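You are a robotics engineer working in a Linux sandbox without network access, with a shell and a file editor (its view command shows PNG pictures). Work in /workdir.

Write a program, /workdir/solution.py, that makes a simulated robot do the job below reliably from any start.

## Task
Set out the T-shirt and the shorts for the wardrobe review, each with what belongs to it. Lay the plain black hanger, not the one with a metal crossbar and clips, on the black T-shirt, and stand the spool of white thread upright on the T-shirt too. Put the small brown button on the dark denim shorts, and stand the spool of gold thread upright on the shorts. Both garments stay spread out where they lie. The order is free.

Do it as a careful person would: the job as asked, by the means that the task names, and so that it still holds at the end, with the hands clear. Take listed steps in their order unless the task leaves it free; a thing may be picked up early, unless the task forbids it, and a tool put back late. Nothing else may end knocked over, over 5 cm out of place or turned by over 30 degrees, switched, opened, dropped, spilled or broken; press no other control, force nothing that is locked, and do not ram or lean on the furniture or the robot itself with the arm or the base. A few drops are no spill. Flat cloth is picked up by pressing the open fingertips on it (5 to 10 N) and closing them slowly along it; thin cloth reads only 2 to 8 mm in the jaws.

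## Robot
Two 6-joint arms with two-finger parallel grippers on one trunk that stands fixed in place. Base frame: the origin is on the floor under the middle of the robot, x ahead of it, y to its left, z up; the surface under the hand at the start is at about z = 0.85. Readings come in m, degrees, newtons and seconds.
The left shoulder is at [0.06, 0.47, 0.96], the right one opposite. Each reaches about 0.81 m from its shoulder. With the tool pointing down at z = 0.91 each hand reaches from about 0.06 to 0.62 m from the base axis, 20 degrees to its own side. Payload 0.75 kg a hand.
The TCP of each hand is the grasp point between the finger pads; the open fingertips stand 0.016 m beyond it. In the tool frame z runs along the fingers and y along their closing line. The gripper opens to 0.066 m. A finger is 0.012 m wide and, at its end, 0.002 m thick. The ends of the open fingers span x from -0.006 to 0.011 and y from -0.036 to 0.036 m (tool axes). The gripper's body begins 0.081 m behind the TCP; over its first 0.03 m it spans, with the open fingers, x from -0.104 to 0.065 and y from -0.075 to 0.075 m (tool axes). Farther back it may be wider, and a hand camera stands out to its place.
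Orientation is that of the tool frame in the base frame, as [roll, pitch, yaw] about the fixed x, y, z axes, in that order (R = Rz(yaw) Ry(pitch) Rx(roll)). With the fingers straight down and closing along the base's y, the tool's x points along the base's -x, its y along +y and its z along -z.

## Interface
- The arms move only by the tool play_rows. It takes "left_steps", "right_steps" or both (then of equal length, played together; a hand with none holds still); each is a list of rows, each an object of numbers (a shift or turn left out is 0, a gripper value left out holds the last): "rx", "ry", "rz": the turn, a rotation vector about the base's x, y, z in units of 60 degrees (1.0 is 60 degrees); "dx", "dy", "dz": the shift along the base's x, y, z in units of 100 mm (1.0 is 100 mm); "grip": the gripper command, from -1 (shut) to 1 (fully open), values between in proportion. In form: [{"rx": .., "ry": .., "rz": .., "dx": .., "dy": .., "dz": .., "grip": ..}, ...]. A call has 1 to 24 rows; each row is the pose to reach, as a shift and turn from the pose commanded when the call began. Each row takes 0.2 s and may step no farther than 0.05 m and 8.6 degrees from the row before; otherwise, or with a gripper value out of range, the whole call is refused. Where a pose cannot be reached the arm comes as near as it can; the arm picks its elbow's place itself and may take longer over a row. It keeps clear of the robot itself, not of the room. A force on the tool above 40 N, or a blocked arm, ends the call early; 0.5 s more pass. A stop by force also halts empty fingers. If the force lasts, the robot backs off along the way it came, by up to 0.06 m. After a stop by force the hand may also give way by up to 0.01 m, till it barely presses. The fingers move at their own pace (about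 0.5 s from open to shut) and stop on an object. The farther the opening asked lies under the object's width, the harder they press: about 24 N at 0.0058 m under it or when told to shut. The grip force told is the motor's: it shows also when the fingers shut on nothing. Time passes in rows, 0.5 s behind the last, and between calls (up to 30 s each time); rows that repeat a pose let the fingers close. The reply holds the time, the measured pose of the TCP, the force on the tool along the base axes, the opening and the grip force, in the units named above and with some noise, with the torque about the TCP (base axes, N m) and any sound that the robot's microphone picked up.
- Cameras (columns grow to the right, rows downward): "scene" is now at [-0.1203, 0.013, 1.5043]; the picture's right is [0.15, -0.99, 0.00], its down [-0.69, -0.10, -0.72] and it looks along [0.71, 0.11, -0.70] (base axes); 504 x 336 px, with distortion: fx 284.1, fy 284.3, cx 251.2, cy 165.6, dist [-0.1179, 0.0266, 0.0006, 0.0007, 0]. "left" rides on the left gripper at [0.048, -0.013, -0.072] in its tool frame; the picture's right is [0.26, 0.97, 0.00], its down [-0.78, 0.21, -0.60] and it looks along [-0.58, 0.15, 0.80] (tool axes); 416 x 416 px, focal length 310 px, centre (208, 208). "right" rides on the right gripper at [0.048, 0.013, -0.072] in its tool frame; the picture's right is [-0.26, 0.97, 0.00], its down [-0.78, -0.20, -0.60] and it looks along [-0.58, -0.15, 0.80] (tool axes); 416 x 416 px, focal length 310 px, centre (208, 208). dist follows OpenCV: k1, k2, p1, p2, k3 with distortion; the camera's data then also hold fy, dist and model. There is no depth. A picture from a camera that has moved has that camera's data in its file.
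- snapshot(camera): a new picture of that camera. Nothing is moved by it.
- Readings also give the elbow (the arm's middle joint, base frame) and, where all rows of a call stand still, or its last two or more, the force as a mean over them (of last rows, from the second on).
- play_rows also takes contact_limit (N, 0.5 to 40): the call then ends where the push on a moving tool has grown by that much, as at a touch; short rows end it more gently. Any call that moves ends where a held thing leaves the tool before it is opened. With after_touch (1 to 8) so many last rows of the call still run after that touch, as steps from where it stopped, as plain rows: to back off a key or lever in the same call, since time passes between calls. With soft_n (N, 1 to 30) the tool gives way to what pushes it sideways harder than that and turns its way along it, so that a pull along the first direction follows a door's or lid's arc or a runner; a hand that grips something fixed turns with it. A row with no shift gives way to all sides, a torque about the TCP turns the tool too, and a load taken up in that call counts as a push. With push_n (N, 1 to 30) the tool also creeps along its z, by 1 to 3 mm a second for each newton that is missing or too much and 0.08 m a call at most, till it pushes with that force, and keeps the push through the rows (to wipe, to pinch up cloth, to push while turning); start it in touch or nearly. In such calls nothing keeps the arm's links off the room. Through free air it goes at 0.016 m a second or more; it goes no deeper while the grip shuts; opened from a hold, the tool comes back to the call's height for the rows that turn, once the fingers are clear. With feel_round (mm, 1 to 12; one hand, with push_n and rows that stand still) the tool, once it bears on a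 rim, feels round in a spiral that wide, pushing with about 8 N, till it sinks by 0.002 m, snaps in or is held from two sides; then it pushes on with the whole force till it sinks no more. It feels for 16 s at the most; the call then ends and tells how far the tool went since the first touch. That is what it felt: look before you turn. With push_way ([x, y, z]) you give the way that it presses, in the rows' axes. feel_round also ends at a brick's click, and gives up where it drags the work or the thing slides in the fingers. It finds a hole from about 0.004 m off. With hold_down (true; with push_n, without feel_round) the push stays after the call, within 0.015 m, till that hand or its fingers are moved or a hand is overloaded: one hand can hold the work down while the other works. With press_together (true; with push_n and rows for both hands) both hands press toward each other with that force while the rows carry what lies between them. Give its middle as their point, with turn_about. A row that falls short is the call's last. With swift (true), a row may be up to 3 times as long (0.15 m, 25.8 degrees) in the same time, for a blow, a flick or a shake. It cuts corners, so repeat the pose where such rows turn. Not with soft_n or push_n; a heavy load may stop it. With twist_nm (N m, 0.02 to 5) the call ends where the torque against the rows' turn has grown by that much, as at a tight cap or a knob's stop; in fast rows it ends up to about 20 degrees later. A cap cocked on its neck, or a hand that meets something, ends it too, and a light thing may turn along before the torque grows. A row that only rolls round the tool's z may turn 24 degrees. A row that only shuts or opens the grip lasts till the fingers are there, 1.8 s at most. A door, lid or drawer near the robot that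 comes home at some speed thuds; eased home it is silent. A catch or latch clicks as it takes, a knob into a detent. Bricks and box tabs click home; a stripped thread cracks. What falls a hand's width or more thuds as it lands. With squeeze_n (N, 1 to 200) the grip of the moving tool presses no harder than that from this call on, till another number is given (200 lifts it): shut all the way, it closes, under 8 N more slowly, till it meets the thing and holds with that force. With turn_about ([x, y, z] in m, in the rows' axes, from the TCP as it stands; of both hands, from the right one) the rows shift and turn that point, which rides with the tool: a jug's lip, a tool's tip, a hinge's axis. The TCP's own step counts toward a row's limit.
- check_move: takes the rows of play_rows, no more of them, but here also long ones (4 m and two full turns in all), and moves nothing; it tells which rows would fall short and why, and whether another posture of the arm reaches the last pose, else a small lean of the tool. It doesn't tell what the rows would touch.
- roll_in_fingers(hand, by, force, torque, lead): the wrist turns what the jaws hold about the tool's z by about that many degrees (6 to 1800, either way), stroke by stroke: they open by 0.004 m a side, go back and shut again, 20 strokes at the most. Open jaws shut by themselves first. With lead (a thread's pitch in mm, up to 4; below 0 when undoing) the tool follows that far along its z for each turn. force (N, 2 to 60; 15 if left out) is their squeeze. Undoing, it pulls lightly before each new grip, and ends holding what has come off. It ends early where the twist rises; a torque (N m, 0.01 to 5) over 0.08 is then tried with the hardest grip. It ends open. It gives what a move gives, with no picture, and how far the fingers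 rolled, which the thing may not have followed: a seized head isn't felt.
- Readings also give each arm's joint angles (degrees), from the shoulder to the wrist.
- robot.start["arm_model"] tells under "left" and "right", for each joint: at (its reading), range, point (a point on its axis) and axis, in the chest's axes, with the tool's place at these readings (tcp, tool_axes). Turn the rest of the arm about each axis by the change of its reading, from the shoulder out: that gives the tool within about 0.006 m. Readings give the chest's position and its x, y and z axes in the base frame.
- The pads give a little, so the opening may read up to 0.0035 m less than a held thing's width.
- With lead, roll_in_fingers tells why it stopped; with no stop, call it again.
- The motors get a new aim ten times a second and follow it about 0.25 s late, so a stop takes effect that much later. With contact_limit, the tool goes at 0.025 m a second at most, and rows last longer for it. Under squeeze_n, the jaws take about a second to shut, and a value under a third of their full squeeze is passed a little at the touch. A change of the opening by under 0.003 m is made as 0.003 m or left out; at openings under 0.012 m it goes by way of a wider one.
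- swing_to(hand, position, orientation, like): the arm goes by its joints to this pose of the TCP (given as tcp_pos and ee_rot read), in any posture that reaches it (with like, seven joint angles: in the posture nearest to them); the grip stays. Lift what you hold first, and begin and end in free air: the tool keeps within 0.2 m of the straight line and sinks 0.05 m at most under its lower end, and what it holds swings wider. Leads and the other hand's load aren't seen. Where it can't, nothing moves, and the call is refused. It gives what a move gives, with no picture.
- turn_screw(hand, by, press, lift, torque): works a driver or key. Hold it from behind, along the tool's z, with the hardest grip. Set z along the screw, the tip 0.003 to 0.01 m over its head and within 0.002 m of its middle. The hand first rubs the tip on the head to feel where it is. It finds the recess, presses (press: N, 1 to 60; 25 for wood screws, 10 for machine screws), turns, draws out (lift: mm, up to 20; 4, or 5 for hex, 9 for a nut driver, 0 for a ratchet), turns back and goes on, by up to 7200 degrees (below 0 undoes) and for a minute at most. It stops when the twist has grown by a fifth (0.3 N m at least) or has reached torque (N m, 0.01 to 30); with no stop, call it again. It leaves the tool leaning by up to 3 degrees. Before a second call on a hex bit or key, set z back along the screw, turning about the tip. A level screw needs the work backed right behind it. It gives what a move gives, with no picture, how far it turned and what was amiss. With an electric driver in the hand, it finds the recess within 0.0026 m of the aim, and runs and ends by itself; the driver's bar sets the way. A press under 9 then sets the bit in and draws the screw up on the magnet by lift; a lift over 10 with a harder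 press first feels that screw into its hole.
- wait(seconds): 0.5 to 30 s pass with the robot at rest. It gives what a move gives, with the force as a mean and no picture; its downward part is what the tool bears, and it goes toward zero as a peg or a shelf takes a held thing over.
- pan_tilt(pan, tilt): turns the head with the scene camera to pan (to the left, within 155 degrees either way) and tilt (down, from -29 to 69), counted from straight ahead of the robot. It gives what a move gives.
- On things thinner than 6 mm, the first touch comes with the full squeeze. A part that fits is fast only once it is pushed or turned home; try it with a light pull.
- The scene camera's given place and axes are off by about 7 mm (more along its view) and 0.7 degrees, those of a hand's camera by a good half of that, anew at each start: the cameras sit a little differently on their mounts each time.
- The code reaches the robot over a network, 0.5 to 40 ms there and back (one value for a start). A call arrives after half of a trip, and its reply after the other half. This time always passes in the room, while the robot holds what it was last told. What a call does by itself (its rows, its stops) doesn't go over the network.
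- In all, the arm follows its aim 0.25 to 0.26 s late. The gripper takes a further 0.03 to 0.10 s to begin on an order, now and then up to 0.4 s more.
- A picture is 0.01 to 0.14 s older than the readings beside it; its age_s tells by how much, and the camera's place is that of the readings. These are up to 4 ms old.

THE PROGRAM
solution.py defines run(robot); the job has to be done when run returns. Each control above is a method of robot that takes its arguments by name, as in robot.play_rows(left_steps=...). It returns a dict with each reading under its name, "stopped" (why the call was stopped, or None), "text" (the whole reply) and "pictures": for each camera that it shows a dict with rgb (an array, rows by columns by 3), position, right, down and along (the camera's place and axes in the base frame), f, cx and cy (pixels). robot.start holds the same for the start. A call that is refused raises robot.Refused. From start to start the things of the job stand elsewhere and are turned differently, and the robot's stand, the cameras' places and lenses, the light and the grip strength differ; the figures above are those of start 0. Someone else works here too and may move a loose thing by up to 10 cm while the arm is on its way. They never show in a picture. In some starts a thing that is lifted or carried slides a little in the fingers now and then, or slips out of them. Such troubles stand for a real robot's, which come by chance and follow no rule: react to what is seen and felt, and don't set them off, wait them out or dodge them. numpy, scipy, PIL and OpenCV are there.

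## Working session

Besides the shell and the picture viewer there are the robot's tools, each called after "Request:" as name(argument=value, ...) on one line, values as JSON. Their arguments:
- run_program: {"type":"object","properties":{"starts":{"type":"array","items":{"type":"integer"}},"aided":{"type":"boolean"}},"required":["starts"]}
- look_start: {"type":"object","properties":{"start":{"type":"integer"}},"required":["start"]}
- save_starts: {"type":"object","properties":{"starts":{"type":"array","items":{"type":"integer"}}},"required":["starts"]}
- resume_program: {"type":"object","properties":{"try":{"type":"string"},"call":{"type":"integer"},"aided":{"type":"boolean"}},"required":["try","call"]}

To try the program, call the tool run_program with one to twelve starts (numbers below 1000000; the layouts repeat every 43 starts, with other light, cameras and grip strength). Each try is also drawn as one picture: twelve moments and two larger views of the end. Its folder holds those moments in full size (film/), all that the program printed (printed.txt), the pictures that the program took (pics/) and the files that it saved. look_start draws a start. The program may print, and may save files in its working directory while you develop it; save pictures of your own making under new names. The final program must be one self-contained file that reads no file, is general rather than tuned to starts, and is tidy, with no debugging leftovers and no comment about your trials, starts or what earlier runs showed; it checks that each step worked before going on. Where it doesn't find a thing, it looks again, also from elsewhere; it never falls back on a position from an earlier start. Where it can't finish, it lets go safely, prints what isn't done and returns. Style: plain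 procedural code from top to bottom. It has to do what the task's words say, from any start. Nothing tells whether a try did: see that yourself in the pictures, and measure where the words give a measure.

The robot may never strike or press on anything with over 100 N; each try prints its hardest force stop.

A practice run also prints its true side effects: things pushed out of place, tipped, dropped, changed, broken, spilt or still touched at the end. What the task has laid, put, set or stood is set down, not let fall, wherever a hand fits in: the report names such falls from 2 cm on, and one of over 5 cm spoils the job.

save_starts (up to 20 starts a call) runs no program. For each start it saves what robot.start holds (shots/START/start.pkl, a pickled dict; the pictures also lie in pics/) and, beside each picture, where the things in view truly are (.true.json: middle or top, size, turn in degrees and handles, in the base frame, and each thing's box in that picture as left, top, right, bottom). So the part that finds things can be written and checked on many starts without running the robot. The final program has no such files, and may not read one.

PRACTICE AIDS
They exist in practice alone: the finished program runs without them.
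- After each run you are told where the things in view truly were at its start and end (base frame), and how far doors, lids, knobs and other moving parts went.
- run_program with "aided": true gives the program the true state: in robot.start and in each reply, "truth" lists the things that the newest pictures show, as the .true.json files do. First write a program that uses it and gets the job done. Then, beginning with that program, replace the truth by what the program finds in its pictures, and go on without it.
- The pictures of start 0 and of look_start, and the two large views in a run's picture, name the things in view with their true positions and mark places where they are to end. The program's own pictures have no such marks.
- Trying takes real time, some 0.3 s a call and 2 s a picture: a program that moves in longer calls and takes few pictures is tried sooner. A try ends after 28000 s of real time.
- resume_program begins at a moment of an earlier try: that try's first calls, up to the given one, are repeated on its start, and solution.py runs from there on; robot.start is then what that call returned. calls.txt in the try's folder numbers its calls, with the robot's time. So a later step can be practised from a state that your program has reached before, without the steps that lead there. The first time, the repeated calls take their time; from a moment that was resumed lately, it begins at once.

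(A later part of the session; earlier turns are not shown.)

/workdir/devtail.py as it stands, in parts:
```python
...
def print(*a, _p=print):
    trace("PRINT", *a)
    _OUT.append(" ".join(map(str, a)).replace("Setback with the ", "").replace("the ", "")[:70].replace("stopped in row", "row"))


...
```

View /workdir/tmp/ends036.png

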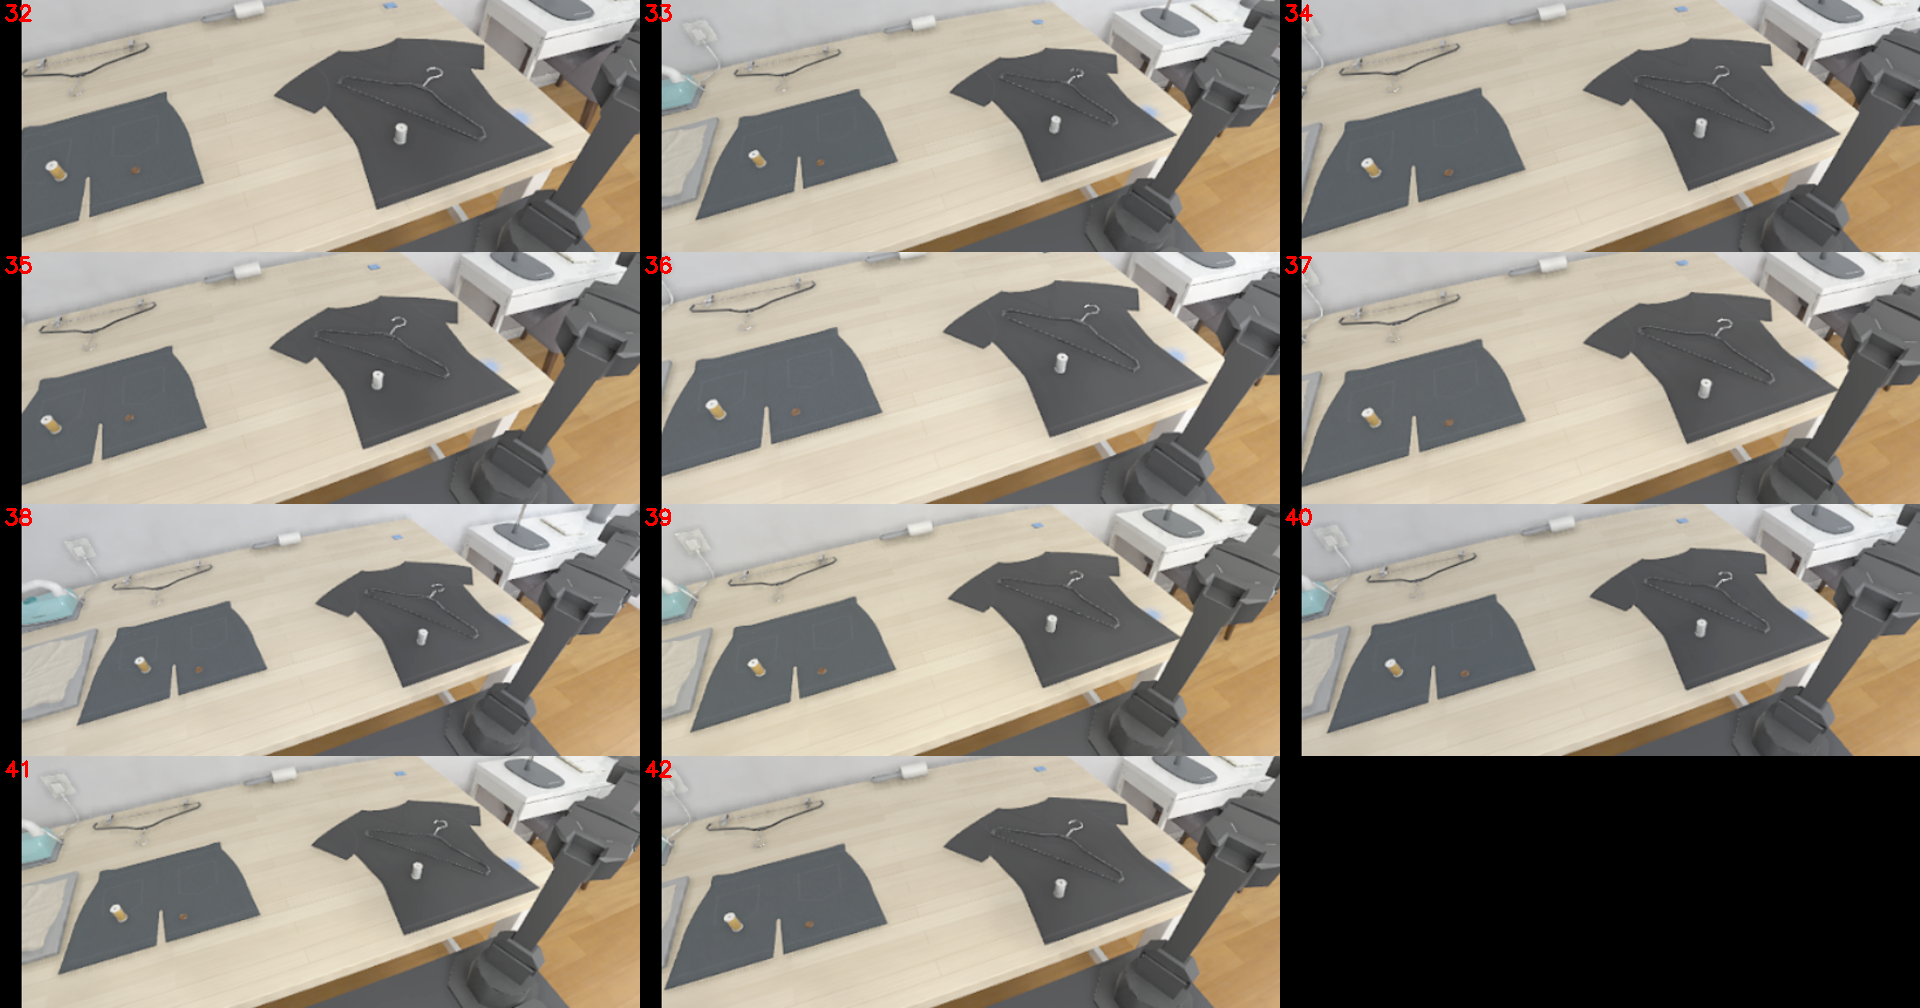

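```bash
cd /workdir && ls runs/036_start40/pics | grep png | tr '\n' ' '; echo; ls runs/036_start36/pics | grep png | tr '\n' ' '; echo; grep -n snapshot runs/036_start40/calls.txt | cut -d: -f2 | tr '\n' ';'; echo; grep -n snapshot runs/036_start36/calls.txt | cut -d: -f2 | tr '\n' ';'; echo; cmp solution.py runs/036_start40/solution.py && echo identical
```

```text
000_left.png 000_right.png 000_scene.png 001_left.png 002_right.png 010_scene.png 012_scene.png 016_right.png 018_right.png 034_right.png 072_right.png 076_right.png 078_right.png 082_right.png 085_right.png 089_right.png 115_right.png 119_left.png 121_left.png 123_left.png 144_left.png 147_left.png 151_left.png 154_left.png 185_left.png 190_scene.png 192_scene.png 195_right.png 
000_left.png 000_right.png 000_scene.png 001_left.png 002_right.png 010_scene.png 012_scene.png 016_right.png 018_right.png 034_right.png 069_right.png 073_right.png 075_right.png 081_right.png 084_right.png 139_right.png 141_right.png 144_right.png 167_right.png 171_left.png 173_left.png 175_left.png 196_left.png 200_left.png 203_left.png 205_left.png 233_left.png 238_scene.png 240_scene.png 242_right.png 
1 0.0 s snapshot;2 0.2 s snapshot;8 16.5 s snapshot;10 18.0 s snapshot;13 32.6 s snapshot;15 35.1 s snapshot;28 47.6 s snapshot;59 88.2 s snapshot;62 95.0 s snapshot;64 97.4 s snapshot;67 100.8 s snapshot;70 103.7 s snapshot;73 107.1 s snapshot;95 135.1 s snapshot;98 143.5 s snapshot;100 145.9 s snapshot;102 148.6 s snapshot;120 173.2 s snapshot;123 178.0 s snapshot;126 180.6 s snapshot;129 183.0 s snapshot;157 216.0 s snapshot;161 223.2 s snapshot;163 224.8 s snapshot;165 237.2 s snapshot;
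1 0.1 s snapshot;2 0.2 s snapshot;8 17.4 s snapshot;10 19.0 s snapshot;13 34.1 s snapshot;15 36.6 s snapshot;28 49.6 s snapshot;57 88.8 s snapshot;60 96.1 s snapshot;62 98.0 s snapshot;67 104.2 s snapshot;69 106.6 s snapshot;117 161.7 s snapshot;119 164.3 s snapshot;121 166.9 s snapshot;142 195.4 s snapshot;145 202.9 s snapshot;147 205.5 s snapshot;149 208.1 s snapshot;168 232.7 s snapshot;171 236.7 s snapshot;174 239.4 s snapshot;176 240.9 s snapshot;202 272.1 s snapshot;206 279.5 s snapshot;208 281.0 s snapshot;210 294.1 s snapshot;
identical
```

```bash
cd /workdir && cat > tmp/ws.py <<'E'
import cv2,numpy as np
rows=[]
for s,ns in ((36,(73,75,81,84)),(40,(76,78,82,85))):
    r=[]
    for n in ns:
        im=cv2.imread(f'runs/036_start{s}/pics/{n:03d}_right.png'); cv2.putText(im,f'{s}:{n}',(4,20),0,.7,(0,0,255),2); r.append(im)
    rows.append(np.hstack(r))
cv2.imwrite('tmp/ws036.png',np.vstack(rows))
E
python3 tmp/ws.py; python3 - <<'E'
import json
for s,ns in ((36,(73,75,81,84)),(40,(76,78,82,85))):
    for n in ns:
        try:
            d=json.load(open(f'/workdir/runs/036_start{s}/pics/{n:03d}_right.json')); print(s,n,d.get('position'))
        except Exception as e: print(e)
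E
```

```text
36 73 [0.516, -0.2189, 0.9787]
36 75 [0.5465, -0.1982, 0.9432]
36 81 [0.5577, -0.2147, 0.984]
36 84 [0.6126, -0.2002, 0.9149]
40 76 [0.4877, -0.2087, 1.0208]
40 78 [0.51, -0.1776, 0.9709]
40 82 [0.4716, -0.2087, 1.0599]
40 85 [0.4752, -0.2005, 1.0098]
```

View /workdir/tmp/ws036.png

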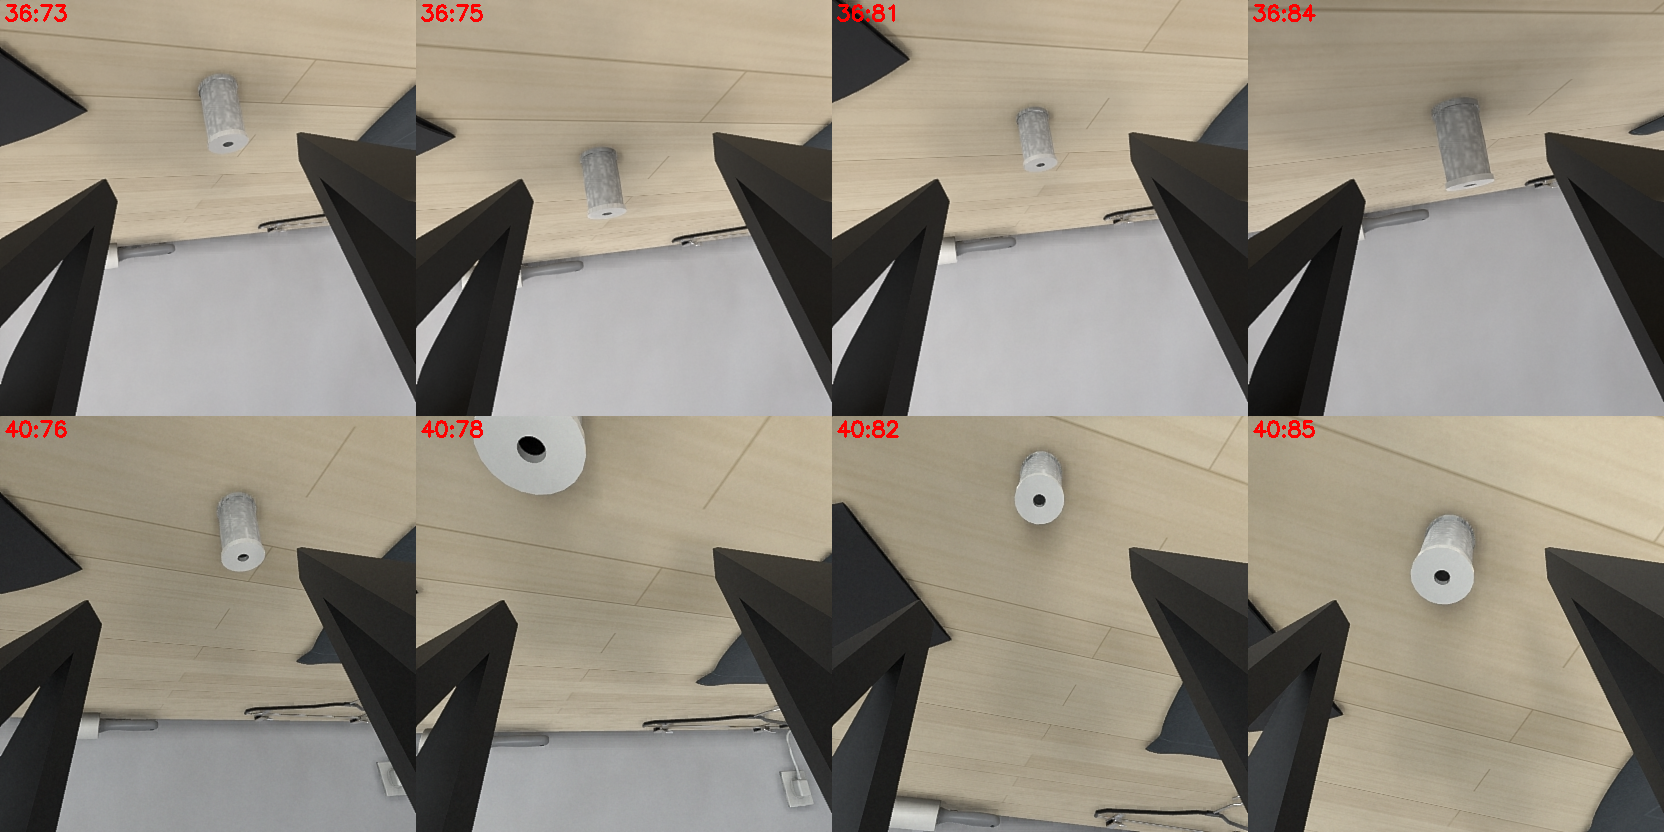

